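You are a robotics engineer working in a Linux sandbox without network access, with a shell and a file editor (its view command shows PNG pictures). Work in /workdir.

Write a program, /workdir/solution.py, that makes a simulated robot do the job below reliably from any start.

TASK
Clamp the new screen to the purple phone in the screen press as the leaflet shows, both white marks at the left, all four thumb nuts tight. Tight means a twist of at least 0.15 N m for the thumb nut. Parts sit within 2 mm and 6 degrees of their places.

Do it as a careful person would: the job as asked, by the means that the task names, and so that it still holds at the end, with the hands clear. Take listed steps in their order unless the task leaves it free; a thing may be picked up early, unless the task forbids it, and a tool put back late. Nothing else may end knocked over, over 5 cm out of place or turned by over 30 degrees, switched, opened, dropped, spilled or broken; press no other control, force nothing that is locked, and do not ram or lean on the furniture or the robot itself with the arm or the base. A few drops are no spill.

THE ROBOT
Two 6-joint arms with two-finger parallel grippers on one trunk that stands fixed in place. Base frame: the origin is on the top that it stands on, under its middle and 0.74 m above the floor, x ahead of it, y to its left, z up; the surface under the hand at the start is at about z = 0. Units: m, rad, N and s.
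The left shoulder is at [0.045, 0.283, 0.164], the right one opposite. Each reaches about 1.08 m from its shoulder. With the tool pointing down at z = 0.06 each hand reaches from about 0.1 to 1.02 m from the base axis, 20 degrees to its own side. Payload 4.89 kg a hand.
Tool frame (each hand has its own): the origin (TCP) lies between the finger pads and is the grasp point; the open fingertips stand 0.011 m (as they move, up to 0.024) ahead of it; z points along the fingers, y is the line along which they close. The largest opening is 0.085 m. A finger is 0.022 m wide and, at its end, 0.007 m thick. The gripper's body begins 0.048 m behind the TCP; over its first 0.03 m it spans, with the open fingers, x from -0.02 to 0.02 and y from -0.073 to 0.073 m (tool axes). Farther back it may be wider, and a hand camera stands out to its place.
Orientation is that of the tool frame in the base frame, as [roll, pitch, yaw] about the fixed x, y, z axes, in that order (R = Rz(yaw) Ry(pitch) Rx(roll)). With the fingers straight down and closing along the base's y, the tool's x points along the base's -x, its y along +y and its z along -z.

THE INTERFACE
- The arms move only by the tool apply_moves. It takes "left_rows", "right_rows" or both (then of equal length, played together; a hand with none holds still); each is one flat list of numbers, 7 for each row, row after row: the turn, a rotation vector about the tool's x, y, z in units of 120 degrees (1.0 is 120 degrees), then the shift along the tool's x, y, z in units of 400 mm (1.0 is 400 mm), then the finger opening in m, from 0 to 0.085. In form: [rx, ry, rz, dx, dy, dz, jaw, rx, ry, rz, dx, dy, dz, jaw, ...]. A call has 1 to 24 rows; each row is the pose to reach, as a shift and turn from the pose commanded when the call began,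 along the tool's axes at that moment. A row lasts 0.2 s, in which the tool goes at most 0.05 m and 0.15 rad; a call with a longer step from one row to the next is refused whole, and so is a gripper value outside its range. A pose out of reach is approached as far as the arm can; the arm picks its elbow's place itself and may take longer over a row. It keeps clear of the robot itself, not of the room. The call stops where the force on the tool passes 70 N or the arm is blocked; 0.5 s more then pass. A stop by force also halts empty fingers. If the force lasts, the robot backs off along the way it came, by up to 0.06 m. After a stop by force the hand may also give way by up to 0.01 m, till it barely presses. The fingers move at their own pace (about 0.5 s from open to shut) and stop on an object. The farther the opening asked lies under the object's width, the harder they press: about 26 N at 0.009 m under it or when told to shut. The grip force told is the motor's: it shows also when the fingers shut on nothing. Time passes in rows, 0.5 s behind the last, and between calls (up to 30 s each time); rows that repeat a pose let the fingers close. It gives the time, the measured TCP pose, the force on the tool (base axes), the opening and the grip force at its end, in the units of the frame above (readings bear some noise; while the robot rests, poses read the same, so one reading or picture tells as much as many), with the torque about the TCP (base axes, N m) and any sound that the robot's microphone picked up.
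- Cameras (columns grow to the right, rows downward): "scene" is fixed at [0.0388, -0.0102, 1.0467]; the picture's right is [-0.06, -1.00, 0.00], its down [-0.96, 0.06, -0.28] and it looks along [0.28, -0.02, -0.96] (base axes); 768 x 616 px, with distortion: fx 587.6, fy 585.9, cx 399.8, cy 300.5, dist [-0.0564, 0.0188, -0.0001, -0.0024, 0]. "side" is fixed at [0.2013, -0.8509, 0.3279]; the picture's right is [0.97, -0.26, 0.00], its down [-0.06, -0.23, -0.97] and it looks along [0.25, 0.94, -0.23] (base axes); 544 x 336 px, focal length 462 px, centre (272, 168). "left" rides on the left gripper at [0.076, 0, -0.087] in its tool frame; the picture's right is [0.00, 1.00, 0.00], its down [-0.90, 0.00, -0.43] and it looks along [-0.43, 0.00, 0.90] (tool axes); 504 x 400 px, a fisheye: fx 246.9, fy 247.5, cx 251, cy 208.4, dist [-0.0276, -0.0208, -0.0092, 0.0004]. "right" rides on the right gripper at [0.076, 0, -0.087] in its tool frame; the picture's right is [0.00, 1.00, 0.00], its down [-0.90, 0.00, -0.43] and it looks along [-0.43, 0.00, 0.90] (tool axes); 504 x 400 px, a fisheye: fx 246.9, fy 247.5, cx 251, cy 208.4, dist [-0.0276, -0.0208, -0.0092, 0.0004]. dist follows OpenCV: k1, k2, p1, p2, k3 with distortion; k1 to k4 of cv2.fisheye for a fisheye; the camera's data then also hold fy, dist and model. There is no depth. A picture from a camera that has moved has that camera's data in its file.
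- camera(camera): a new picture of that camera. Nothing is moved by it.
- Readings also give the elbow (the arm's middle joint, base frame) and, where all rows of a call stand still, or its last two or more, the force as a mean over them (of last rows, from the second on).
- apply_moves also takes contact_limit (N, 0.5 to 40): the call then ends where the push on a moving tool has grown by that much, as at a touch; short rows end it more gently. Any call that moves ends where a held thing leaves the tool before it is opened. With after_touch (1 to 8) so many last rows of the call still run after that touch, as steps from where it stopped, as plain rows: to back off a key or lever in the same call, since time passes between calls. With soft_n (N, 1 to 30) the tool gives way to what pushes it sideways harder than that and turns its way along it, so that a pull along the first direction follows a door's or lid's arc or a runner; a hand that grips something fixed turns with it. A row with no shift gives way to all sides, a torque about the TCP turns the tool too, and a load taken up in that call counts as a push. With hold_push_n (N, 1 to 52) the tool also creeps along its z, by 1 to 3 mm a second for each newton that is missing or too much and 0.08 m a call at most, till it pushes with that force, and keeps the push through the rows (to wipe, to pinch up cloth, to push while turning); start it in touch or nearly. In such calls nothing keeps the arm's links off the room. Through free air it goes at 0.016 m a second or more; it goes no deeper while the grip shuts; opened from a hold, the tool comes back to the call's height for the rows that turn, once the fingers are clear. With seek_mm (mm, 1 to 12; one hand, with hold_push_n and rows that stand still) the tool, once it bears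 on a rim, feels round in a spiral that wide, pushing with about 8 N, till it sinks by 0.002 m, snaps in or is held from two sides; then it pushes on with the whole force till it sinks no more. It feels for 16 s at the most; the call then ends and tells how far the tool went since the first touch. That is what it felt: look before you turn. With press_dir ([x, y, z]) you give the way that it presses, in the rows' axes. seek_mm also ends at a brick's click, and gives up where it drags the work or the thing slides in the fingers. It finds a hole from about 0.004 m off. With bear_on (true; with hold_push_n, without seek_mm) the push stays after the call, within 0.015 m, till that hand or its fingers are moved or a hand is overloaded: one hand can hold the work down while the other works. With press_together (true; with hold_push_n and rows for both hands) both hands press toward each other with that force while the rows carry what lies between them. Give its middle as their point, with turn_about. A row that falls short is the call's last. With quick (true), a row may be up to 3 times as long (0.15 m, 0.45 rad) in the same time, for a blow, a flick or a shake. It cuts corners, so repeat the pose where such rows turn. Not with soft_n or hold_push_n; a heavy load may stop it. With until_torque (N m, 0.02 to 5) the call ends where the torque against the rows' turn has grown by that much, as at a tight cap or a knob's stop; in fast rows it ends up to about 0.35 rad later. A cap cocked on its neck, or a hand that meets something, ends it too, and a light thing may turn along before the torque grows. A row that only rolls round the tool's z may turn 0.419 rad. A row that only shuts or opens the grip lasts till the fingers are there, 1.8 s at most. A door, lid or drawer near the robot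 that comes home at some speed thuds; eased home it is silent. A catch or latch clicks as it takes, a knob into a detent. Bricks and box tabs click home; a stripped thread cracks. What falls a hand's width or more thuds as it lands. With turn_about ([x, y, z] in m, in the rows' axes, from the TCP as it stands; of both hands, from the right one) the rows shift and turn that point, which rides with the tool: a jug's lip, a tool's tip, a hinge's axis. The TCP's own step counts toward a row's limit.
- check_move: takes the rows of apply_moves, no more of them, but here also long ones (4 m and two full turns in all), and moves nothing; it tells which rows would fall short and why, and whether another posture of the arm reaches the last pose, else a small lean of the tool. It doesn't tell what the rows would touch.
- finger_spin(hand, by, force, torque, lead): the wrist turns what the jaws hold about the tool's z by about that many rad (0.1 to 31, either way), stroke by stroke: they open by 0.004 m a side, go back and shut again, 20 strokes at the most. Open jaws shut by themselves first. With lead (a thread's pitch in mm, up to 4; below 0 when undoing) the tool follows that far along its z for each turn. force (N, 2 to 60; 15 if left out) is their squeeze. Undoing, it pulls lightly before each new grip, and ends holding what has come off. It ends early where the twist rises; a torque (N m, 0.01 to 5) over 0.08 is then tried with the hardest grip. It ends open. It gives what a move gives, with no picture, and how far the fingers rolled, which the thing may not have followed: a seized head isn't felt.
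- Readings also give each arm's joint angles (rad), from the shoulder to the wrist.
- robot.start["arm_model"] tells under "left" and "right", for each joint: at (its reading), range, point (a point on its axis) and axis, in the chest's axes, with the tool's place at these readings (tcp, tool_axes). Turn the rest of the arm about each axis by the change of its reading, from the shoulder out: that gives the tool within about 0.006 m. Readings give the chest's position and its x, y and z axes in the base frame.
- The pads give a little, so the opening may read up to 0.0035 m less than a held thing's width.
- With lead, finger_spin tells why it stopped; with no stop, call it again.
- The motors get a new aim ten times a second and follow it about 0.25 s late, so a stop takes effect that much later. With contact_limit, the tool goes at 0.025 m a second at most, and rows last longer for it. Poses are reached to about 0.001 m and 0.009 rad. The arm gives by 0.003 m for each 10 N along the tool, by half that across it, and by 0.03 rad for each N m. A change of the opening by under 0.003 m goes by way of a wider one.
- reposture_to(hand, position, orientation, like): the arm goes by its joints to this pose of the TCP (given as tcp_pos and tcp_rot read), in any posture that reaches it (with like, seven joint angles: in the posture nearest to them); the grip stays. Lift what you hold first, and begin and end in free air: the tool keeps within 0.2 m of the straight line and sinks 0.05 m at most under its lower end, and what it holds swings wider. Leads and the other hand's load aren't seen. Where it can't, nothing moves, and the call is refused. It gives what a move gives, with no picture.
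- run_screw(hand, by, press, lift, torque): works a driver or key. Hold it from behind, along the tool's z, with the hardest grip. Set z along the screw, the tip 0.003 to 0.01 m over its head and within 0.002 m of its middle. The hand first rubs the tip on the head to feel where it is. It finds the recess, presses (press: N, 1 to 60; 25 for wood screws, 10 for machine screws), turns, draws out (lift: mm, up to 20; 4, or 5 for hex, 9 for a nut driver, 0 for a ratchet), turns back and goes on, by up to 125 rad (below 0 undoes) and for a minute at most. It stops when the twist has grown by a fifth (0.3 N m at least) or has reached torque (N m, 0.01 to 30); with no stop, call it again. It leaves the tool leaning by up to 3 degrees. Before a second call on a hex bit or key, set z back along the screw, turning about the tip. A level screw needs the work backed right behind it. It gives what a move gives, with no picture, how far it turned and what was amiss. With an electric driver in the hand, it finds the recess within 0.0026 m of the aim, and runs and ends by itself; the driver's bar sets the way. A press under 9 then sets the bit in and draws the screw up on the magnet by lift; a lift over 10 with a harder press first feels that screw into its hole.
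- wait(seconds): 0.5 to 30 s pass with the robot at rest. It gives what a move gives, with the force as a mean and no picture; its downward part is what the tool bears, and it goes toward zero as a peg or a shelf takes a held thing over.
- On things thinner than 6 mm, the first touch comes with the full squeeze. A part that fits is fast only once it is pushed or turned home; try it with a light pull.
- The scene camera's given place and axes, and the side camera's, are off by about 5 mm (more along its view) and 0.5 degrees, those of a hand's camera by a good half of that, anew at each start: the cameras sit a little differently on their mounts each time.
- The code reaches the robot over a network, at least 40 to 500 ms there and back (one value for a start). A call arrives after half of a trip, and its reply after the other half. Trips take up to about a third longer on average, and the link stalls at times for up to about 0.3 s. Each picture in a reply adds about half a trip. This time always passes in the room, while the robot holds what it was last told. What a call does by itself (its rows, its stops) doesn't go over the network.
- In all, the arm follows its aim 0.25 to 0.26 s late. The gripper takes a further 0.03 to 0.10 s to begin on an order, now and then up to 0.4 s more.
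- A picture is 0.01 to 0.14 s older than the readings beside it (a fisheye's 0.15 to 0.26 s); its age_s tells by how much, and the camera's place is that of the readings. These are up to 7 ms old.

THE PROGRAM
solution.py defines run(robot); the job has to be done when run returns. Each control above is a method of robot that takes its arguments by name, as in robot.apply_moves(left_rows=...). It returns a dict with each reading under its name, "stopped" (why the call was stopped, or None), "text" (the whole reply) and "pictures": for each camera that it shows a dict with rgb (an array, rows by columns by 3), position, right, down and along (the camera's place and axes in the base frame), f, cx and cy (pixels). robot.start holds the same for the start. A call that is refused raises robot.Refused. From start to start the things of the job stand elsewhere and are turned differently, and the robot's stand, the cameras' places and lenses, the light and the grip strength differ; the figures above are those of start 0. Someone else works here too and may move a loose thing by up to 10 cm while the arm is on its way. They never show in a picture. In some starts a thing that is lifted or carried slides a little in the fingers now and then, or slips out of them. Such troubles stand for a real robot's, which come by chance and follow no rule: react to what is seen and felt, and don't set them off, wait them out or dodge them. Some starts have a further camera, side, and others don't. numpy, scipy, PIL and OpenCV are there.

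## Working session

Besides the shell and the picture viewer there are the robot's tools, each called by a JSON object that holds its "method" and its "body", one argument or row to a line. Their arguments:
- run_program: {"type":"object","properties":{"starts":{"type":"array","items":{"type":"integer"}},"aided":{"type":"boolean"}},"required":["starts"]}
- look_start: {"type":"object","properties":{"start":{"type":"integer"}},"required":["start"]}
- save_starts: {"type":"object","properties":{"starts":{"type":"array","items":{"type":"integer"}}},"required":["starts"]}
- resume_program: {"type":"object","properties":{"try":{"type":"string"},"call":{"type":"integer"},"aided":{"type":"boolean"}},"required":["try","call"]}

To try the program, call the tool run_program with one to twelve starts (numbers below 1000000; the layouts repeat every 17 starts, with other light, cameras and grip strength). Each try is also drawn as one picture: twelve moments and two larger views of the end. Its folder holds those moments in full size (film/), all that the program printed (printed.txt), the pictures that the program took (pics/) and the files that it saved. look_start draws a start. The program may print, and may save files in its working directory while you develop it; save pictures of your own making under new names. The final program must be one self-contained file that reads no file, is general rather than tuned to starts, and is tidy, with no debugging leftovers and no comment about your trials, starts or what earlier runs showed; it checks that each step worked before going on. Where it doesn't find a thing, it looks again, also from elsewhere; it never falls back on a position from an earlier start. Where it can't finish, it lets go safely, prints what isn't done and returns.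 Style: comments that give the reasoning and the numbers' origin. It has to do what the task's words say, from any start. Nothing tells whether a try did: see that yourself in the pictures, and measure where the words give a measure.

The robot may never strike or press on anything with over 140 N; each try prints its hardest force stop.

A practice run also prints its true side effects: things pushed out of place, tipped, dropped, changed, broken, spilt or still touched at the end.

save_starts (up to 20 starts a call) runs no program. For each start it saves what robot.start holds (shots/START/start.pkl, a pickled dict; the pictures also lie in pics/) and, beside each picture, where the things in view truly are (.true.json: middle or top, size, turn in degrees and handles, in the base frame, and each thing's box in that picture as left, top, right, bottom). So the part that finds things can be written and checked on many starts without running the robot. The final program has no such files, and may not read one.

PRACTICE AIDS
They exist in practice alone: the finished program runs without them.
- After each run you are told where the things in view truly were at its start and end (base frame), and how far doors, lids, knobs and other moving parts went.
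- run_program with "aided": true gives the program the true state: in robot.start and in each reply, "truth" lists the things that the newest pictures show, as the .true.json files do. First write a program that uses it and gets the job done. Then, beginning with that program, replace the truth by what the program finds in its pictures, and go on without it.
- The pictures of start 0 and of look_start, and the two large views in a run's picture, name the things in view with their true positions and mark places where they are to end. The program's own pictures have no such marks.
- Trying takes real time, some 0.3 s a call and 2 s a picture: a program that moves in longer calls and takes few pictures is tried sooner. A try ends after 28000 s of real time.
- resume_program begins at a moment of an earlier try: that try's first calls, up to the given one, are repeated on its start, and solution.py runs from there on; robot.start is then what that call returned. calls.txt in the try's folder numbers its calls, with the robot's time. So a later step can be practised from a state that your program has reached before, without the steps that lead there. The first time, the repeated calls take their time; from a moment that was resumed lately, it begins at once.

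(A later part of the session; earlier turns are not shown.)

{"method": "run_program", "body": {
  "starts": [17,22,26,85,86,88,89,90,91,92,93,94],
  "aided": true
}}

```text
start 17: the program ran to its end; ended at 2447 s after 1063 calls; force stops 0; side effects: none; picture: runs/026_start17/film.png
truly, at the start (base frame, m): screen press middle [0.357, 0.058, 0.032], turned -98.0 degrees; screenless phone middle [0.288, 0.285, 0.016], turned -90.0 degrees; new screen middle [0.382, 0.285, 0.013], turned -90.0 degrees; silicone pad middle [0.288, -0.182, 0.014], turned -93.0 degrees; pressure plate middle [0.377, -0.175, 0.016], turned -92.0 degrees; clamp bar middle [0.166, 0.083, 0.005], turned 18.0 degrees; clamp bar middle [0.212, -0.143, 0.005], turned -1.0 degrees; rubber buffer middle [0.147, 0.26, 0.005], turned -9.0 degrees; rubber buffer middle [0.496, 0.398, 0.005], turned -124.0 degrees; rubber buffer middle [0.547, 0.281, 0.005], turned 107.0 degrees; rubber buffer middle [0.675, 0.285, 0.005], turned 6.0 degrees; thumb nut middle [0.473, -0.056, 0.007], turned -49.0 degrees; thumb nut middle [0.425, -0.07, 0.007], turned 1.0 degrees; thumb nut middle [0.484, -0.182, 0.007], turned 83.0 degrees; thumb nut middle [0.436, -0.314, 0.007], turned 161.0 degrees; lid middle [0.671, -0.32, 0.116], turned -94.0 degrees
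truly, at the end (base frame, m): screen press middle [0.353, 0.057, 0.032], turned -97.0 degrees; screenless phone middle [0.353, 0.057, 0.018], turned -97.0 degrees; new screen middle [0.352, 0.057, 0.021], turned -97.0 degrees; silicone pad middle [0.353, 0.056, 0.024], turned -97.0 degrees; pressure plate middle [0.353, 0.057, 0.03], turned -97.0 degrees; clamp bar middle [0.356, 0.092, 0.039], turned 83.0 degrees; clamp bar middle [0.348, 0.021, 0.039], turned 82.0 degrees; rubber buffer middle [0.312, 0.097, 0.049], turned 17.0 degrees; rubber buffer middle [0.402, 0.086, 0.049], turned -167.0 degrees; rubber buffer middle [0.394, 0.015, 0.049], turned 70.0 degrees; rubber buffer middle [0.303, 0.027, 0.049], turned -41.0 degrees; thumb nut middle [0.403, 0.087, 0.061], turned -127.0 degrees; thumb nut middle [0.394, 0.015, 0.061], turned -154.0 degrees; thumb nut middle [0.302, 0.026, 0.061], turned -100.0 degrees; thumb nut middle [0.311, 0.098, 0.061], turned 50.0 degrees; leaflet middle [0.618, 0.009, 0.133], turned -92.0 degrees
Trouble: the phone slipped out of the fingers
Trouble: the screen slipped out of the fingers
Trouble: the screen slipped out of the fingers
Trouble: the pad slipped out of the fingers
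Trouble: the pad slipped out of the fingers
Trouble: the plate slipped out of the fingers
Trouble: the bar slipped out of the fingers
Trouble: the buffer slipped out of the fingers
Trouble: the nut slipped out of the fingers
Trouble: the nut slipped out of the fingers
Trouble: the fingers shut to 0.0000 m, which is not the width of the nut
Trouble: a nut turns without getting tight

start 22: the program ran to its end; ended at 5201 s after 2299 calls; force stops 0; side effects: none; picture: runs/026_start22/film.png
truly, at the start (base frame, m): screen press middle [0.321, -0.046, 0.032], turned -100.0 degrees; screenless phone middle [0.288, 0.185, 0.016], turned -90.0 degrees; new screen middle [0.382, 0.185, 0.013], turned -90.0 degrees; silicone pad middle [0.288, -0.285, 0.014], turned -90.0 degrees; pressure plate middle [0.379, -0.296, 0.016], turned -87.0 degrees; clamp bar middle [0.102, 0.043, 0.005], turned 149.0 degrees; clamp bar middle [0.182, -0.151, 0.005], turned 174.0 degrees; rubber buffer middle [0.437, 0.358, 0.005], turned 55.0 degrees; rubber buffer middle [0.454, 0.201, 0.005], turned 149.0 degrees; rubber buffer middle [0.549, 0.306, 0.005], turned 85.0 degrees; rubber buffer middle [0.337, 0.088, 0.005], turned -112.0 degrees; thumb nut middle [0.454, -0.13, 0.007], turned 84.0 degrees; thumb nut middle [0.47, -0.174, 0.007], turned 104.0 degrees; thumb nut middle [0.482, -0.3, 0.007], turned 100.0 degrees; thumb nut middle [0.513, -0.371, 0.007], turned -180.0 degrees; lid middle [0.671, -0.42, 0.116], turned -94.0 degrees
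truly, at the end (base frame, m): screen press middle [0.32, -0.045, 0.032], turned -101.0 degrees; screenless phone middle [0.32, -0.045, 0.018], turned -101.0 degrees; new screen middle [0.32, -0.045, 0.022], turned -101.0 degrees; silicone pad middle [0.319, -0.046, 0.025], turned -101.0 degrees; pressure plate middle [0.384, -0.218, 0.014], turned -65.0 degrees; clamp bar middle [0.327, -0.01, 0.032], turned -101.0 degrees; clamp bar middle [0.314, -0.081, 0.032], turned -101.0 degrees; rubber buffer middle [0.437, 0.358, 0.005], turned 55.0 degrees; rubber buffer middle [0.454, 0.201, 0.005], turned 149.0 degrees; rubber buffer middle [0.549, 0.306, 0.005], turned 85.0 degrees; rubber buffer middle [0.337, 0.088, 0.005], turned -112.0 degrees; thumb nut middle [0.454, -0.13, 0.007], turned 84.0 degrees; thumb nut middle [0.47, -0.174, 0.007], turned 104.0 degrees; thumb nut middle [0.482, -0.3, 0.007], turned 100.0 degrees; thumb nut middle [0.513, -0.371, 0.007], turned -180.0 degrees; lid middle [0.671, -0.42, 0.116], turned -94.0 degrees
Trouble: the phone slipped out of the fingers
Trouble: the phone slipped out of the fingers
Trouble: the screen slipped out of the fingers
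Trouble: the pad slipped out of the fingers
Trouble: the plate slipped out of the fingers
Trouble: the plate is in its place after all
Trouble: the bar slipped out of the fingers
Trouble: the bar doesn't show in its place
Trouble: a bar can't be found
Trouble: the left arm was blocked
Trouble: the left arm was blocked
Trouble: the left arm was blocked
Trouble: the left arm was blocked
Trouble: the left arm was blocked
Trouble: the left arm was blocked
Trouble: a bar can't be found
Trouble: a bar can't be found
Trouble: a bar can't be found
Trouble: a bar can't be found
Trouble: a bar can't be found
Giving up: 12 tries failed. Not done: fit the bar (1 to go), fit the buffer (4 to go), fit the nut (4 to go), tighten the nuts.

start 26: the program ran to its end; ended at 2498 s after 1092 calls; force stops 0; side effects: none; picture: runs/026_start26/film.png
truly, at the start (base frame, m): screen press middle [0.32, 0.087, 0.032], turned -79.0 degrees; screenless phone middle [0.286, 0.273, 0.016], turned -91.0 degrees; new screen middle [0.382, 0.285, 0.013], turned -90.0 degrees; silicone pad middle [0.288, -0.183, 0.014], turned -96.0 degrees; pressure plate middle [0.382, -0.185, 0.016], turned -90.0 degrees; clamp bar middle [0.107, -0.073, 0.005], turned -73.0 degrees; clamp bar middle [0.252, -0.06, 0.005], turned -102.0 degrees; rubber buffer middle [0.329, 0.401, 0.005], turned 56.0 degrees; rubber buffer middle [0.259, 0.397, 0.005], turned -113.0 degrees; rubber buffer middle [0.468, -0.01, 0.005], turned -1.0 degrees; rubber buffer middle [0.178, 0.034, 0.005], turned -122.0 degrees; thumb nut middle [0.453, 0.086, 0.007], turned 174.0 degrees; thumb nut middle [0.471, -0.058, 0.007], turned -177.0 degrees; thumb nut middle [0.496, -0.204, 0.007],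 turned -135.0 degrees; thumb nut middle [0.539, -0.258, 0.007], turned -28.0 degrees; lid middle [0.671, -0.32, 0.116], turned -94.0 degrees
truly, at the end (base frame, m): screen press middle [0.317, 0.085, 0.032], turned -78.0 degrees; screenless phone middle [0.318, 0.085, 0.018], turned -78.0 degrees; new screen middle [0.318, 0.086, 0.021], turned -78.0 degrees; silicone pad middle [0.317, 0.086, 0.024], turned 102.0 degrees; pressure plate middle [0.318, 0.086, 0.03], turned -78.0 degrees; clamp bar middle [0.31, 0.12, 0.039], turned -78.0 degrees; clamp bar middle [0.326, 0.05, 0.039], turned -78.0 degrees; rubber buffer middle [0.265, 0.111, 0.049], turned -5.0 degrees; rubber buffer middle [0.354, 0.13, 0.049], turned 96.0 degrees; rubber buffer middle [0.37, 0.06, 0.049], turned 2.0 degrees; rubber buffer middle [0.281, 0.04, 0.049], turned -94.0 degrees; thumb nut middle [0.28, 0.04, 0.061], turned -80.0 degrees; thumb nut middle [0.37, 0.06, 0.061], turned 102.0 degrees; thumb nut middle [0.265, 0.111, 0.061], turned 157.0 degrees; thumb nut middle [0.355, 0.13, 0.061], turned -82.0 degrees; leaflet middle [0.646, 0.049, 0.133], turned -91.0 degrees
Trouble: the phone slipped out of the fingers
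Trouble: the screen is no longer where it was seen
Trouble: a screen can't be found
Trouble: the screen slipped out of the fingers
Trouble: the pad slipped out of the fingers
Trouble: the pad slipped out of the fingers
Trouble: the plate slipped out of the fingers
Trouble: the bar slipped out of the fingers
Trouble: the buffer slipped out of the fingers
Trouble: the buffer slipped out of the fingers
Trouble: the nut slipped out of the fingers
Trouble: the nut slipped out of the fingers

start 85: the program ran to its end; ended at 1632 s after 629 calls; force stops 0; side effects: none; picture: runs/026_start85/film.png
truly, at the start (base frame, m): screen press middle [0.357, 0.058, 0.032], turned -98.0 degrees; screenless phone middle [0.288, 0.285, 0.016], turned -90.0 degrees; new screen middle [0.382, 0.285, 0.013], turned -90.0 degrees; silicone pad middle [0.288, -0.182, 0.014], turned -93.0 degrees; pressure plate middle [0.377, -0.175, 0.016], turned -92.0 degrees; clamp bar middle [0.166, 0.083, 0.005], turned 18.0 degrees; clamp bar middle [0.212, -0.143, 0.005], turned -1.0 degrees; rubber buffer middle [0.147, 0.26, 0.005], turned -9.0 degrees; rubber buffer middle [0.496, 0.398, 0.005], turned -124.0 degrees; rubber buffer middle [0.547, 0.281, 0.005], turned 107.0 degrees; rubber buffer middle [0.675, 0.285, 0.005], turned 6.0 degrees; thumb nut middle [0.473, -0.056, 0.007], turned -49.0 degrees; thumb nut middle [0.425, -0.07, 0.007], turned 1.0 degrees; thumb nut middle [0.484, -0.182, 0.007], turned 83.0 degrees; thumb nut middle [0.436, -0.314, 0.007], turned 161.0 degrees; lid middle [0.671, -0.32, 0.116], turned -94.0 degrees
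truly, at the end (base frame, m): screen press middle [0.352, 0.053, 0.032], turned -98.0 degrees; screenless phone middle [0.352, 0.053, 0.018], turned -98.0 degrees; new screen middle [0.352, 0.052, 0.021], turned -98.0 degrees; silicone pad middle [0.353, 0.053, 0.024], turned -98.0 degrees; pressure plate middle [0.352, 0.053, 0.03], turned -98.0 degrees; clamp bar middle [0.357, 0.088, 0.039], turned 82.0 degrees; clamp bar middle [0.347, 0.017, 0.039], turned 82.0 degrees; rubber buffer middle [0.301, 0.024, 0.049], turned 180.0 degrees; rubber buffer middle [0.402, 0.082, 0.049], turned -169.0 degrees; rubber buffer middle [0.312, 0.094, 0.049], turned 74.0 degrees; thumb nut middle [0.311, 0.095, 0.061], turned -155.0 degrees; thumb nut middle [0.402, 0.082, 0.061], turned -100.0 degrees; thumb nut middle [0.302, 0.024, 0.061], turned -20.0 degrees; thumb nut middle [0.393, 0.011, 0.061], turned 93.0 degrees; leaflet middle [0.618, 0.009, 0.133], turned -92.0 degrees
Trouble: the plate slipped out of the fingers

start 86: the program ran to its end; ended at 1701 s after 613 calls; force stops 0; side effects: none; picture: runs/026_start86/film.png
truly, at the start (base frame, m): screen press middle [0.333, 0.008, 0.032], turned -87.0 degrees; screenless phone middle [0.239, 0.232, 0.016], turned -100.0 degrees; new screen middle [0.332, 0.235, 0.013], turned -90.0 degrees; silicone pad middle [0.238, -0.235, 0.014], turned -90.0 degrees; pressure plate middle [0.33, -0.238, 0.016], turned -93.0 degrees; clamp bar middle [0.121, 0.103, 0.005], turned 118.0 degrees; clamp bar middle [0.092, -0.04, 0.005], turned -169.0 degrees; rubber buffer middle [0.428, 0.141, 0.005], turned 84.0 degrees; rubber buffer middle [0.441, 0.035, 0.005], turned 169.0 degrees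; rubber buffer middle [0.416, 0.202, 0.005], turned 154.0 degrees; rubber buffer middle [0.146, 0.02, 0.005], turned 64.0 degrees; thumb nut middle [0.435, -0.073, 0.007], turned -128.0 degrees; thumb nut middle [0.367, -0.126, 0.007], turned 90.0 degrees; thumb nut middle [0.41, -0.235, 0.007], turned 96.0 degrees; thumb nut middle [0.445, -0.138, 0.007], turned 52.0 degrees; lid middle [0.621, -0.37, 0.116], turned -94.0 degrees
truly, at the end (base frame, m): screen press middle [0.328, 0.012, 0.032], turned -87.0 degrees; screenless phone middle [0.328, 0.012, 0.018], turned -87.0 degrees; new screen middle [0.328, 0.012, 0.021], turned -87.0 degrees; silicone pad middle [0.329, 0.012, 0.024], turned 93.0 degrees; pressure plate middle [0.329, 0.011, 0.03], turned -87.0 degrees; clamp bar middle [0.326, 0.047, 0.039], turned 93.0 degrees; clamp bar middle [0.33, -0.024, 0.039], turned 92.0 degrees; rubber buffer middle [0.372, 0.05, 0.049], turned 96.0 degrees; rubber buffer middle [0.284, -0.027, 0.049], turned 168.0 degrees; rubber buffer middle [0.376, -0.023, 0.049], turned 109.0 degrees; rubber buffer middle [0.28, 0.045, 0.049], turned 60.0 degrees; thumb nut middle [0.28, 0.045, 0.061], turned -95.0 degrees; thumb nut middle [0.376, -0.022, 0.061], turned -164.0 degrees; thumb nut middle [0.284, -0.027, 0.061], turned -28.0 degrees; thumb nut middle [0.372, 0.05, 0.061], turned -63.0 degrees; leaflet middle [0.58, 0.043, 0.133], turned -90.0 degrees
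Trouble: the fingers shut to 0.0000 m, which is not the width of the buffer

start 88: the program ran to its end; ended at 1519 s after 531 calls; force stops 0; side effects: none; picture: runs/026_start88/film.png
truly, at the start (base frame, m): screen press middle [0.365, 0.082, 0.032], turned -90.0 degrees; screenless phone middle [0.288, 0.285, 0.016], turned -90.0 degrees; new screen middle [0.382, 0.285, 0.013], turned -90.0 degrees; silicone pad middle [0.288, -0.185, 0.014], turned -90.0 degrees; pressure plate middle [0.382, -0.185, 0.016], turned -90.0 degrees; clamp bar middle [0.272, 0.412, 0.005], turned -78.0 degrees; clamp bar middle [0.136, 0.194, 0.005], turned -3.0 degrees; rubber buffer middle [0.509, 0.147, 0.005], turned -42.0 degrees; rubber buffer middle [0.488, 0.315, 0.005], turned 56.0 degrees; rubber buffer middle [0.232, 0.141, 0.005], turned 16.0 degrees; rubber buffer middle [0.467, 0.178, 0.005], turned -151.0 degrees; thumb nut middle [0.346, -0.052, 0.007], turned 71.0 degrees; thumb nut middle [0.44, -0.054, 0.007], turned -111.0 degrees; thumb nut middle [0.543, -0.233, 0.007], turned -127.0 degrees; thumb nut middle [0.494, -0.131, 0.007], turned 102.0 degrees; lid middle [0.671, -0.32, 0.116], turned -94.0 degrees
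truly, at the end (base frame, m): screen press middle [0.359, 0.081, 0.032], turned -89.0 degrees; screenless phone middle [0.36, 0.081, 0.018], turned -89.0 degrees; new screen middle [0.36, 0.08, 0.021], turned -89.0 degrees; silicone pad middle [0.359, 0.081, 0.024], turned -88.0 degrees; pressure plate middle [0.359, 0.081, 0.03], turned -88.0 degrees; clamp bar middle [0.359, 0.117, 0.039], turned 91.0 degrees; clamp bar middle [0.36, 0.046, 0.039], turned -89.0 degrees; rubber buffer middle [0.406, 0.047, 0.049], turned -78.0 degrees; rubber buffer middle [0.313, 0.116, 0.049], turned 31.0 degrees; rubber buffer middle [0.314, 0.044, 0.049], turned 55.0 degrees; rubber buffer middle [0.405, 0.118, 0.049], turned -170.0 degrees; thumb nut middle [0.313, 0.116, 0.061], turned -67.0 degrees; thumb nut middle [0.405, 0.118, 0.061], turned 173.0 degrees; thumb nut middle [0.406, 0.046, 0.061], turned -168.0 degrees; thumb nut middle [0.314, 0.044, 0.061], turned -3.0 degrees; wash bottle middle [0.65, 0.549, 0.105], turned -120.0 degrees
Trouble: the screen's edges aren't those of one that lies flat

start 89: the program ran to its end; ended at 1717 s after 572 calls; force stops 0; side effects: none; picture: runs/026_start89/film.png
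truly, at the start (base frame, m): screen press middle [0.421, 0.355, 0.032], turned 170.0 degrees; screenless phone middle [0.288, 0.585, 0.016], turned -90.0 degrees; new screen middle [0.379, 0.586, 0.013], turned -90.0 degrees; silicone pad middle [0.287, 0.115, 0.014], turned -92.0 degrees; pressure plate middle [0.376, 0.116, 0.016], turned -90.0 degrees; clamp bar middle [0.208, 0.296, 0.005], turned -87.0 degrees; clamp bar middle [0.219, 0.179, 0.005], turned 174.0 degrees; rubber buffer middle [0.156, 0.521, 0.005], turned -25.0 degrees; rubber buffer middle [0.11, 0.6, 0.005], turned 177.0 degrees; rubber buffer middle [0.289, 0.49, 0.005], turned 135.0 degrees; rubber buffer middle [0.372, 0.227, 0.005], turned -160.0 degrees; thumb nut middle [0.501, 0.232, 0.007], turned -158.0 degrees; thumb nut middle [0.502, 0.175, 0.007], turned -59.0 degrees; thumb nut middle [0.476, 0.123, 0.007], turned 145.0 degrees; thumb nut middle [0.394, -0.059, 0.007], turned -48.0 degrees; lid middle [0.671, -0.02, 0.116], turned -94.0 degrees
truly, at the end (base frame, m): screen press middle [0.411, 0.354, 0.032], turned -94.0 degrees; screenless phone middle [0.411, 0.354, 0.018], turned -94.0 degrees; new screen middle [0.411, 0.354, 0.021], turned -94.0 degrees; silicone pad middle [0.411, 0.354, 0.024], turned -94.0 degrees; pressure plate middle [0.412, 0.354, 0.03], turned -94.0 degrees; clamp bar middle [0.409, 0.318, 0.039], turned -94.0 degrees; clamp bar middle [0.414, 0.389, 0.039], turned -94.0 degrees; rubber buffer middle [0.369, 0.393, 0.049], turned 42.0 degrees; rubber buffer middle [0.362, 0.321, 0.049], turned -160.0 degrees; rubber buffer middle [0.459, 0.387, 0.049], turned 162.0 degrees; rubber buffer middle [0.455, 0.315, 0.049], turned -140.0 degrees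; thumb nut middle [0.46, 0.386, 0.061], turned -14.0 degrees; thumb nut middle [0.363, 0.321, 0.061], turned -174.0 degrees; thumb nut middle [0.454, 0.315, 0.061], turned 53.0 degrees; thumb nut middle [0.368, 0.393, 0.061], turned -45.0 degrees; microscope column middle [0.47, -0.18, 0.097], turned -90.0 degrees

start 90: the program ran to its end; ended at 1576 s after 575 calls; force stops 0; side effects: none; picture: runs/026_start90/film.png
truly, at the start (base frame, m): screen press middle [0.321, -0.046, 0.032], turned -100.0 degrees; screenless phone middle [0.288, 0.185, 0.016], turned -90.0 degrees; new screen middle [0.382, 0.185, 0.013], turned -90.0 degrees; silicone pad middle [0.288, -0.285, 0.014], turned -90.0 degrees; pressure plate middle [0.379, -0.296, 0.016], turned -87.0 degrees; clamp bar middle [0.102, 0.043, 0.005], turned 149.0 degrees; clamp bar middle [0.182, -0.151, 0.005], turned 174.0 degrees; rubber buffer middle [0.436, 0.358, 0.005], turned 55.0 degrees; rubber buffer middle [0.454, 0.202, 0.005], turned 149.0 degrees; rubber buffer middle [0.549, 0.306, 0.005], turned 85.0 degrees; rubber buffer middle [0.337, 0.088, 0.005], turned -111.0 degrees; thumb nut middle [0.454, -0.13, 0.007], turned 84.0 degrees; thumb nut middle [0.471, -0.174, 0.007], turned 104.0 degrees; thumb nut middle [0.482, -0.299, 0.007], turned 100.0 degrees; thumb nut middle [0.513, -0.371, 0.007], turned -180.0 degrees; leaflet middle [0.603, -0.022, 0.133], turned -90.0 degrees
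truly, at the end (base frame, m): screen press middle [0.319, -0.049, 0.032], turned -100.0 degrees; screenless phone middle [0.319, -0.048, 0.018], turned -101.0 degrees; new screen middle [0.319, -0.048, 0.021], turned -101.0 degrees; silicone pad middle [0.318, -0.049, 0.024], turned 79.0 degrees; pressure plate middle [0.319, -0.048, 0.03], turned -100.0 degrees; clamp bar middle [0.326, -0.013, 0.039], turned -101.0 degrees; clamp bar middle [0.312, -0.083, 0.039], turned 80.0 degrees; rubber buffer middle [0.358, -0.092, 0.049], turned 2.0 degrees; rubber buffer middle [0.37, -0.022, 0.049], turned 123.0 degrees; rubber buffer middle [0.28, -0.006, 0.049], turned 43.0 degrees; rubber buffer middle [0.266, -0.076, 0.049], turned -122.0 degrees; thumb nut middle [0.28, -0.005, 0.061], turned -25.0 degrees; thumb nut middle [0.267, -0.076, 0.061], turned -137.0 degrees; thumb nut middle [0.357, -0.092, 0.061], turned 109.0 degrees; thumb nut middle [0.37, -0.021, 0.061], turned 112.0 degrees; wash bottle middle [0.649, 0.449, 0.105], turned -120.0 degrees
Trouble: the fingers shut to 0.0000 m, which is not the width of the nut

start 91: the program ran to its end; ended at 1891 s after 709 calls; force stops 0; side effects: none; picture: runs/026_start91/film.png
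truly, at the start (base frame, m): screen press middle [0.385, 0.097, 0.032], turned 91.0 degrees; screenless phone middle [0.288, 0.285, 0.016], turned -90.0 degrees; new screen middle [0.382, 0.285, 0.013], turned -90.0 degrees; silicone pad middle [0.291, -0.186, 0.014], turned -93.0 degrees; pressure plate middle [0.382, -0.185, 0.016], turned -90.0 degrees; clamp bar middle [0.185, -0.017, 0.005], turned 72.0 degrees; clamp bar middle [0.281, 0.076, 0.005], turned -167.0 degrees; rubber buffer middle [0.461, 0.323, 0.005], turned -161.0 degrees; rubber buffer middle [0.374, -0.036, 0.005], turned 121.0 degrees; rubber buffer middle [0.214, 0.115, 0.005], turned -178.0 degrees; rubber buffer middle [0.262, 0.173, 0.005], turned -17.0 degrees; thumb nut middle [0.49, 0.029, 0.007], turned 50.0 degrees; thumb nut middle [0.422, -0.037, 0.007], turned -29.0 degrees; thumb nut middle [0.508, -0.069, 0.007], turned -136.0 degrees; thumb nut middle [0.319, -0.325, 0.007], turned -89.0 degrees; lid middle [0.671, -0.32, 0.116], turned -94.0 degrees
truly, at the end (base frame, m): screen press middle [0.38, 0.094, 0.032], turned -91.0 degrees; screenless phone middle [0.38, 0.095, 0.018], turned -91.0 degrees; new screen middle [0.38, 0.095, 0.021], turned -91.0 degrees; silicone pad middle [0.38, 0.095, 0.024], turned -90.0 degrees; pressure plate middle [0.379, 0.095, 0.03], turned -91.0 degrees; clamp bar middle [0.379, 0.059, 0.039], turned 89.0 degrees; clamp bar middle [0.379, 0.13, 0.039], turned -91.0 degrees; rubber buffer middle [0.426, 0.129, 0.049], turned 172.0 degrees; rubber buffer middle [0.425, 0.058, 0.049], turned 118.0 degrees; rubber buffer middle [0.332, 0.059, 0.049], turned 160.0 degrees; rubber buffer middle [0.334, 0.13, 0.049], turned -25.0 degrees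; thumb nut middle [0.425, 0.058, 0.061], turned -66.0 degrees; thumb nut middle [0.333, 0.059, 0.061], turned -81.0 degrees; thumb nut middle [0.426, 0.13, 0.061], turned 148.0 degrees; thumb nut middle [0.334, 0.131, 0.061], turned -141.0 degrees; wash bottle middle [0.65, 0.549, 0.105], turned -120.0 degrees
Trouble: the phone slipped out of the fingers
Trouble: the fingers shut to 0.0001 m, which is not the width of the nut
Trouble: turning a nut was stopped (the grip shut on nothing)
Trouble: the nut doesn't show in its place

start 92: the program ran to its end; ended at 1832 s after 585 calls; force stops 0; side effects: none; picture: runs/026_start92/film.png
truly, at the start (base frame, m): screen press middle [0.313, 0.382, 0.032], turned -73.0 degrees; screenless phone middle [0.238, 0.585, 0.016], turned -90.0 degrees; new screen middle [0.332, 0.585, 0.013], turned -90.0 degrees; silicone pad middle [0.239, 0.11, 0.014], turned -89.0 degrees; pressure plate middle [0.332, 0.115, 0.016], turned -90.0 degrees; clamp bar middle [0.399, 0.251, 0.005], turned 91.0 degrees; clamp bar middle [0.131, 0.264, 0.005], turned -94.0 degrees; rubber buffer middle [0.163, 0.677, 0.005], turned 55.0 degrees; rubber buffer middle [0.202, 0.719, 0.005], turned 106.0 degrees; rubber buffer middle [0.333, 0.734, 0.005], turned 31.0 degrees; rubber buffer middle [0.125, 0.54, 0.005], turned -145.0 degrees; thumb nut middle [0.435, 0.394, 0.007], turned -22.0 degrees; thumb nut middle [0.442, 0.202, 0.007], turned 15.0 degrees; thumb nut middle [0.54, 0.116, 0.007], turned -156.0 degrees; thumb nut middle [0.411, 0.127, 0.007], turned -82.0 degrees; lid middle [0.621, -0.02, 0.116], turned -94.0 degrees
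truly, at the end (base frame, m): screen press middle [0.306, 0.38, 0.032], turned -74.0 degrees; screenless phone middle [0.307, 0.38, 0.018], turned -74.0 degrees; new screen middle [0.307, 0.38, 0.021], turned -74.0 degrees; silicone pad middle [0.307, 0.381, 0.024], turned -74.0 degrees; pressure plate middle [0.306, 0.381, 0.03], turned -74.0 degrees; clamp bar middle [0.296, 0.414, 0.039], turned -74.0 degrees; clamp bar middle [0.316, 0.346, 0.039], turned -74.0 degrees; rubber buffer middle [0.252, 0.401, 0.049], turned 14.0 degrees; rubber buffer middle [0.273, 0.333, 0.049], turned 81.0 degrees; rubber buffer middle [0.36, 0.359, 0.049], turned -6.0 degrees; rubber buffer middle [0.34, 0.427, 0.049], turned -98.0 degrees; thumb nut middle [0.252, 0.402, 0.061], turned -39.0 degrees; thumb nut middle [0.272, 0.333, 0.061], turned -38.0 degrees; thumb nut middle [0.361, 0.358, 0.061], turned -174.0 degrees; thumb nut middle [0.341, 0.428, 0.061], turned -132.0 degrees; lid middle [0.621, -0.02, 0.116], turned -94.0 degrees
Trouble: the phone slipped out of the fingers

start 93: the program ran to its end; ended at 1675 s after 552 calls; force stops 0; side effects: none; picture: runs/026_start93/film.png
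truly, at the start (base frame, m): screen press middle [0.361, 0.06, 0.032], turned 74.0 degrees; screenless phone middle [0.291, 0.289, 0.016], turned -86.0 degrees; new screen middle [0.382, 0.285, 0.013], turned -90.0 degrees; silicone pad middle [0.289, -0.19, 0.014], turned -94.0 degrees; pressure plate middle [0.382, -0.185, 0.016], turned -90.0 degrees; clamp bar middle [0.153, 0.012, 0.005], turned 27.0 degrees; clamp bar middle [0.225, -0.072, 0.005], turned 180.0 degrees; rubber buffer middle [0.542, 0.316, 0.005], turned -137.0 degrees; rubber buffer middle [0.488, 0.313, 0.005], turned -70.0 degrees; rubber buffer middle [0.165, 0.199, 0.005], turned -8.0 degrees; rubber buffer middle [0.217, 0.126, 0.005], turned -128.0 degrees; thumb nut middle [0.482, 0.059, 0.007], turned -167.0 degrees; thumb nut middle [0.452, -0.086, 0.007], turned 129.0 degrees; thumb nut middle [0.469, -0.178, 0.007], turned -135.0 degrees; thumb nut middle [0.495, -0.277, 0.007], turned -163.0 degrees; lid middle [0.671, -0.32, 0.116], turned -94.0 degrees
truly, at the end (base frame, m): screen press middle [0.342, 0.055, 0.032], turned -88.0 degrees; screenless phone middle [0.342, 0.055, 0.018], turned -88.0 degrees; new screen middle [0.342, 0.056, 0.021], turned -88.0 degrees; silicone pad middle [0.342, 0.056, 0.024], turned -87.0 degrees; pressure plate middle [0.341, 0.055, 0.03], turned -88.0 degrees; clamp bar middle [0.34, 0.092, 0.039], turned 92.0 degrees; clamp bar middle [0.343, 0.02, 0.039], turned -88.0 degrees; rubber buffer middle [0.387, 0.093, 0.049], turned -162.0 degrees; rubber buffer middle [0.389, 0.022, 0.049], turned -106.0 degrees; rubber buffer middle [0.295, 0.091, 0.049], turned 53.0 degrees; rubber buffer middle [0.297, 0.018, 0.049], turned -130.0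 degrees; thumb nut middle [0.387, 0.093, 0.061], turned 95.0 degrees; thumb nut middle [0.297, 0.018, 0.061], turned 29.0 degrees; thumb nut middle [0.389, 0.021, 0.061], turned 155.0 degrees; thumb nut middle [0.295, 0.09, 0.061], turned 125.0 degrees; leaflet middle [0.641, 0.05, 0.133], turned -90.0 degrees

start 94: the program ran to its end; ended at 1629 s after 585 calls; force stops 0; side effects: none; picture: runs/026_start94/film.png
truly, at the start (base frame, m): screen press middle [0.32, 0.087, 0.032], turned -79.0 degrees; screenless phone middle [0.286, 0.273, 0.016], turned -91.0 degrees; new screen middle [0.382, 0.285, 0.013], turned -90.0 degrees; silicone pad middle [0.288, -0.183, 0.014], turned -96.0 degrees; pressure plate middle [0.382, -0.185, 0.016], turned -90.0 degrees; clamp bar middle [0.107, -0.073, 0.005], turned -73.0 degrees; clamp bar middle [0.252, -0.06, 0.005], turned -102.0 degrees; rubber buffer middle [0.329, 0.401, 0.005], turned 56.0 degrees; rubber buffer middle [0.259, 0.397, 0.005], turned -113.0 degrees; rubber buffer middle [0.468, -0.01, 0.005], turned -1.0 degrees; rubber buffer middle [0.178, 0.034, 0.005], turned -122.0 degrees; thumb nut middle [0.453, 0.086, 0.007], turned 174.0 degrees; thumb nut middle [0.471, -0.058, 0.007], turned -177.0 degrees; thumb nut middle [0.496, -0.204, 0.007], turned -135.0 degrees; thumb nut middle [0.539, -0.258, 0.007], turned -28.0 degrees; lid middle [0.671, -0.32, 0.116], turned -94.0 degrees
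truly, at the end (base frame, m): screen press middle [0.313, 0.081, 0.032], turned -80.0 degrees; screenless phone middle [0.313, 0.081, 0.018], turned -80.0 degrees; new screen middle [0.313, 0.081, 0.021], turned -80.0 degrees; silicone pad middle [0.313, 0.081, 0.024], turned -79.0 degrees; pressure plate middle [0.313, 0.081, 0.03], turned -80.0 degrees; clamp bar middle [0.306, 0.117, 0.039], turned 100.0 degrees; clamp bar middle [0.319, 0.046, 0.039], turned -80.0 degrees; rubber buffer middle [0.262, 0.109, 0.049], turned -5.0 degrees; rubber buffer middle [0.353, 0.126, 0.049], turned -11.0 degrees; rubber buffer middle [0.364, 0.054, 0.049], turned 3.0 degrees; rubber buffer middle [0.274, 0.038, 0.049], turned -133.0 degrees; thumb nut middle [0.352, 0.125, 0.061], turned 72.0 degrees; thumb nut middle [0.261, 0.109, 0.061], turned 95.0 degrees; thumb nut middle [0.364, 0.054, 0.061], turned 144.0 degrees; thumb nut middle [0.274, 0.038, 0.061], turned -114.0 degrees; leaflet middle [0.646, 0.049, 0.133], turned -91.0 degrees
Trouble: the screen's edges aren't those of one that lies flat
```

```bash
cd /workdir; cat nuts.py | head -30; for s in 17 26 85 86 88 89 90 91 92 93 94; do echo "-- $s: $(grep -E '^  spin' runs/026_start$s/log.txt | tail -n +5 | sed -E 's/.*\(18, ([0-9.]+)\) -> ([0-9.-]+) (.).*/\1:\2\3/' | tr '\n' ' ' | cut -c1-420)"; done
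```

```text
import sys,re
L=open(f'runs/{sys.argv[1]}/log.txt').read().split('\n'); last={}; key=None; rows=[]
for l in L:
    if l.startswith('== tighten'): key=l[11:]; cur={'key':key}; rows.append(cur)
    elif key and 'measure nut' in l: cur['yaw']=float(re.search(r'yaw (\S+)',l)[1]); cur['z']=re.search(r'true \[(.*?)\]',l)[1]
    elif key and 'measure filled' in l: cur['press']=re.search(r'at (\[.*?\] \S+)',l)[1]
    elif key and ' finge ' in l: cur['spin']=re.sub(r".*(r=\[.*?\]).*gap=\S+ \S+ (.*) \{(.*)\}",r'\1 \2 \3',l).replace("the twist at the wrist rose to the torque asked for","TW").replace("it turns too hard or the strokes slip at about","SLIP").replace("'fingers rolled': ","").replace("'strokes': ","s")
for i,r in enumerate(rows):
    nxt=rows[i+4]['yaw'] if i+4<len(rows) else None
    print(r['key'][:22].replace('0.0',''), r.get('press'), r.get('spin'), 'nut turned', None if nxt is None else round(((r['yaw']-nxt)%360)/57.3,2))
-- 17: 0.07:13.61T 0.07:12.13T 0.07:8.52T 0.07:17.99F 0.07:0.04T 0.14:0.04T 0.14:0.47T 0.14:4.14T 0.14:1.12T 0.22:0.04T 0.22:1.47T 0.22:0.82T 0.22:0.65T 0.19:0.04T 0.19:0.04T 0.19:0.02T 0.19:0.02T 
-- 26: 0.07:12.69T 0.07:11.62T 0.07:10.40T 0.07:12.13T 0.14:0.04T 0.14:0.31T 0.14:1.12T 0.14:0.04T 0.22:0.47T 0.22:0.94T 0.22:0.84T 0.22:0.82T 0.19:0.04T 0.19:0.31T 0.19:0.04T 0.19:0.04T 
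-- 85: 0.07:12.72T 0.07:11.89T 0.07:10.47T 0.07:12.46T 0.14:0.04T 0.14:0.04T 0.14:1.48T 0.14:0.04T 0.22:0.59T 0.22:1.13T 0.22:1.10T 0.22:0.47T 0.19:0.04T 0.19:0.66T 0.19:0.04T 0.19:0.02T 
-- 86: 0.07:16.07T 0.07:14.85T 0.07:10.33T 0.07:11.97T 0.14:0.73T 0.14:0.04T 0.14:1.43T 0.14:0.66T 0.22:4.54T 0.22:2.16T 0.22:0.84T 0.22:6.49T 0.19:0.04T 0.19:0.21T 0.19:0.38T 0.19:0.04T 
-- 88: 0.07:13.98T 0.07:12.13T 0.07:9.98T 0.07:12.32T 0.14:0.66T 0.14:1.05T 0.14:1.97T 0.14:0.82T 0.22:0.49T 0.22:0.49T 0.22:0.49T 0.22:0.65T 0.19:0.04T 0.19:0.04T 0.19:0.02T 0.19:0.02T 
-- 89: 0.07:12.60T 0.07:11.59T 0.07:12.91T 0.07:12.29T 0.14:0.04T 0.14:0.04T 0.14:1.48T 0.14:0.23T 0.22:0.66T 0.22:0.84T 0.22:0.47T 0.22:0.49T 0.19:0.30T 0.19:0.30T 0.19:0.19T 0.19:1.10T 0.19:0.04T 0.19:0.04T 0.19:0.04T 0.19:0.04T 
-- 90: 0.07:13.25T 0.07:16.53T 0.07:9.90T 0.07:15.20T 0.14:0.04T 0.14:0.04T 0.14:1.62T 0.14:0.30T 0.22:0.04T 0.22:1.81T 0.22:1.12T 0.22:0.47T 0.19:0.02T 0.19:0.14T 0.19:0.00T 0.19:0.04T 
-- 91: 0.07:13.30T 0.07:11.52T 0.07:10.19T 0.07:13.30T 0.14:0.02T 0.14:0.66T 0.14:1.99T 0.14:0.02T 0.22:0.04T 0.22:2.81T 0.22:3.70T 0.22:0.54T 0.19:0.04T 0.19:0.04T 0.19:0.04T 0.19:0.04T 
-- 92: 0.07:12.98T 0.07:17.87T 0.07:10.59T 0.07:8.76T 0.14:0.04T 0.14:0.51T 0.14:1.10T 0.14:4.33T 0.22:0.19T 0.22:0.30T 0.22:0.61T 0.22:0.02T 0.19:0.04T 0.19:0.31T 0.19:0.04T 0.19:0.04T 
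-- 93: 0.07:12.79T 0.07:12.11T 0.07:10.05T 0.07:12.03T 0.14:1.29T 0.14:1.05T 0.14:2.60T 0.14:0.49T 0.22:0.30T 0.22:0.84T 0.22:0.82T 0.22:0.65T 0.19:0.30T 0.19:0.04T 0.19:0.00T 0.19:0.04T 
-- 94: 0.07:13.11T 0.07:12.85T 0.07:11.33T 0.07:11.99T 0.14:0.49T 0.14:0.02T 0.14:0.65T 0.14:0.04T 0.22:1.20T 0.22:0.56T 0.22:0.65T 0.22:1.76T 0.19:0.04T 0.19:0.19T 0.19:0.04T 0.19:0.04T 
```

```bash
cd /workdir && n=$(grep -n "the plate slipped" runs/026_start22/log.txt | head -1 | cut -d: -f1); sed -n "$n,$((n+36))p" runs/026_start22/log.txt | grep -v "^#.*\(apply\|wait\)" | cut -c1-210; echo; grep -n -B3 -A2 "arm was blocked" runs/026_start22/log.txt | cut -c1-330 | head -24
```

```text
PRINT Trouble: the plate slipped out of the fingers
== recover 
== fit plate
#302 camera right pic 58
#305 camera right pic 59
#308 camera right pic 60
  measure filled press 0.0015 d=[-0.2, -0.5, -0.0] [0.0, 0.0, 1.0] share 0.89 at [321.0, -45.3, -0.0] -100.2 tilt 0.0 | true [0.0, 0.3, 0.0] yaw -100.0 tilt 0
  measure filled press 0.0015 d=[0.0, 0.0, 0.0] [-0.0, 0.0, 2.0] share 0.80 at [321.0, -45.4, -0.0] -100.1 tilt 0.0 | true [0.0, 0.4, 0.0] yaw -100.0 tilt 0
  measure filled press 0.0015 d=[0.1, -0.1, 0.0] [-0.0, 0.0, -1.0] share 0.84 at [320.9, -45.4, -0.0] -100.1 tilt 0.0 | true [0.1, 0.4, 0.0] yaw -100.0 tilt 0
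  measure plate 0.002 d=[2.5, 0.9, -0.8] [-0.0, 0.0, 1.0] share 0.63 at [321.4, -48.0, 26.2] -100.1 tilt 0.0 | true [62.6, -170.0, -16.2] yaw -65.0 tilt 8
  seated (0.0s) plate [2.5, 0.9, -0.8] share 0.63 multi
PRINT Trouble: the plate is in its place after all
== recover 
== fit plate
== fit bar
  picking (0.2s) bar 0.11 right lean 0.00 roll -0.00 open 0.032 at [ 0.   0.  21.7] direct True
#311 camera right pic 61
  notice (0.4s) bar[181, -150]0.99
  measure bar 0.01 d=[-0.6, -1.1, -0.0] [-0.0, 0.0, -2.0] share 0.97 at [181.7, -150.5, -0.0] 83.9 tilt 0.0 | true [0.3, -0.5, 0.0] yaw 174.0 tilt 0
  picking (0.1s) bar 0.07 right lean 0.00 roll 0.00 open 0.032 at [ 0.  -0.  21.7] direct True
#317 camera right pic 62
  measure bar 0.002 d=[1.2, 0.0, -0.3] [-0.0, 10.0, -0.0] share 1.00 at [182.0, -149.3, -0.3] 83.9 tilt 0.7 | true [0.0, -1.8, 0.3] yaw 174.0 tilt 0
  measure bar 0.008 d=[1.5, 0.1, -0.8] [-0.0, 6.0, -1.0] share 1.00 at [182.0, -149.0, -0.8] 83.8 tilt 0.5 | true [0.0, -2.0, 0.8] yaw 174.0 tilt 0

1178-#785 t=1770.4 apply l n=2  p=[180.4, 265.2, 120.2] r=[3.14, -0.011, -0.002] F=[0.9, 0.8, -0.3] T=[0.0, 0.02, -0.02] gap=0.0851 0.1  {"left joints allow a turn about the tool's z of": [0.0, -0.698]}
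1179-#786 t=1771.8 wait l n=0 {'seconds': 0.5} p=[180.6, 265.1, 120.3] r=[-3.142, -0.004, 0.0] F=[0.7, -0.1, -0.3] T=[0.03, 0.01, -0.04] gap=0.0851 0.1  
1180-#787 camera left pic 181
1181:#788 t=1774.6 apply l n=15  p=[184.9, 257.2, 109.6] r=[-2.983, 0.047, 0.384] F=[0.5, -0.3, 0.1] T=[0.02, 0.02, 0.01] gap=0.0851 0.1 stopped in row 5 (left hand): the arm was blocked; the commanded pose is now the measured one {"left joints allow a turn about the tool's z of": [0.524, -5.411], 'the left forearm leant on some
1182:#789 t=1775.9 apply l n=4  p=[185.9, 256.9, 110.5] r=[-2.981, 0.04, 0.41] F=[-0.2, 0.9, 0.0] T=[-0.01, 0.02, 0.02] gap=0.0851 0.1 stopped in row 2 (left hand): the arm was blocked (forearm on something outside); the commanded pose is now the measured one {"left joints allow a turn about the tool's z of": [0.524, -5.411], 't
1183:PRINT Trouble: the left arm was blocked
1184-== recover 
1185-== fit bar
--
1411-#960 t=2160.7 apply l n=2  p=[178.1, 265.0, 119.1] r=[3.138, -0.007, 0.0] F=[-0.6, -0.8, 0.2] T=[0.05, -0.03, 0.02] gap=0.0851 0.1  {"left joints allow a turn about the tool's z of": [0.0, -0.524], 'hardest press of base, trunk or arm so far': '48 N', 'stops so far': 2}
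1412-#961 t=2162.2 wait l n=0 {'seconds': 0.5} p=[178.5, 265.5, 119.1] r=[3.138, -0.005, -0.002] F=[0.5, 0.9, -0.4] T=[0.0, 0.02, 0.01] gap=0.0851 0.0  {'hardest press of base, trunk or arm so far': '48 N', 'stops so far': 2}
1413-#962 camera left pic 230
1414:#963 t=2164.9 apply l n=15  p=[184.8, 258.0, 110.0] r=[-2.984, 0.045, 0.391] F=[-0.3, 0.0, 0.6] T=[0.0, 0.03, -0.03] gap=0.0851 0.2 stopped in row 5 (left hand): the arm was blocked (forearm on something outside); the commanded pose is now the measured one {"left joints allow a turn about the tool's z of": [0.524, -5.411], 
1415:#964 t=2166.2 apply l n=4  p=[182.7, 258.6, 109.2] r=[-2.997, 0.043, 0.372] F=[-0.7, -0.9, 0.5] T=[0.0, 0.0, 0.01] gap=0.0851 0.0 stopped in row 2 (left hand): the arm was blocked (forearm on something outside); the commanded pose is now the measured one {"left joints allow a turn about the tool's z of": [0.524, -5.411], 't
1416:PRINT Trouble: the left arm was blocked
1417-== recover 
1418:#965 t=2167.9 apply l n=3  p=[182.5, 259.8, 117.3] r=[-2.997, 0.043, 0.375] F=[-0.4, 0.0, 0.4] T=[-0.01, -0.01, -0.02] gap=0.0851 0.0 stopped in row 3 (left hand): the arm was blocked (forearm on something outside); the commanded pose is now the measured one {"left joints allow a turn about the tool's z of": [0.524, -5.411]
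1419-#966 t=2169.5 apply l n=3  p=[183.4, 258.4, 109.7] r=[-2.995, 0.045, 0.373] F=[-0.4, -0.3, 0.8] T=[-0.02, -0.01, -0.01] gap=0.0851 0.2  {"left joints allow a turn about the tool's z of": [0.524, -5.411], 'the left forearm leant on something, up to 38 N': '', 'hardest press of base, trunk or arm so far': '69 N', 'stops so fa
1420:PRINT Trouble: the left arm was blocked
1421-== recover 
1422-#967 t=2171.1 apply l n=3  p=[183.6, 258.8, 121.1] r=[-2.992, 0.047, 0.377] F=[0.4, 0.3, -0.1] T=[-0.04, 0.01, -0.02] gap=0.0851 0.1  {"left joints allow a turn about the tool's z of": [0.524, -5.411], 'the left forearm leant on something, up to 53 N': '', 'hardest press of base, trunk or arm so far': '69 N', 'stops so far'
1423:#968 t=2172.3 apply l n=1  p=[182.8, 259.6, 121.6] r=[-2.988, 0.049, 0.382] F=[0.2, -0.3, -0.4] T=[-0.05, 0.05, 0.0] gap=0.0851 0.1 stopped in row 1 (left hand): the arm was blocked (forearm on something outside); the commanded pose is now the measured one {"left joints allow a turn about the tool's z of": [0.524, -5.411], 
1424-#969 t=2173.6 apply l n=1  p=[183.3, 259.5, 120.8] r=[-2.99, 0.049, 0.379] F=[-0.9, 0.9, -0.6] T=[0.01, 0.01, 0.0] gap=0.0851 0.1  {"left joints allow a turn about the tool's z of": [0.524, -5.411], 'the left forearm leant on something, up to 40 N': '', 'hardest press of base, trunk or arm so far': '70 N', 'stops so far': 6
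1425:PRINT Trouble: the left arm was blocked
```

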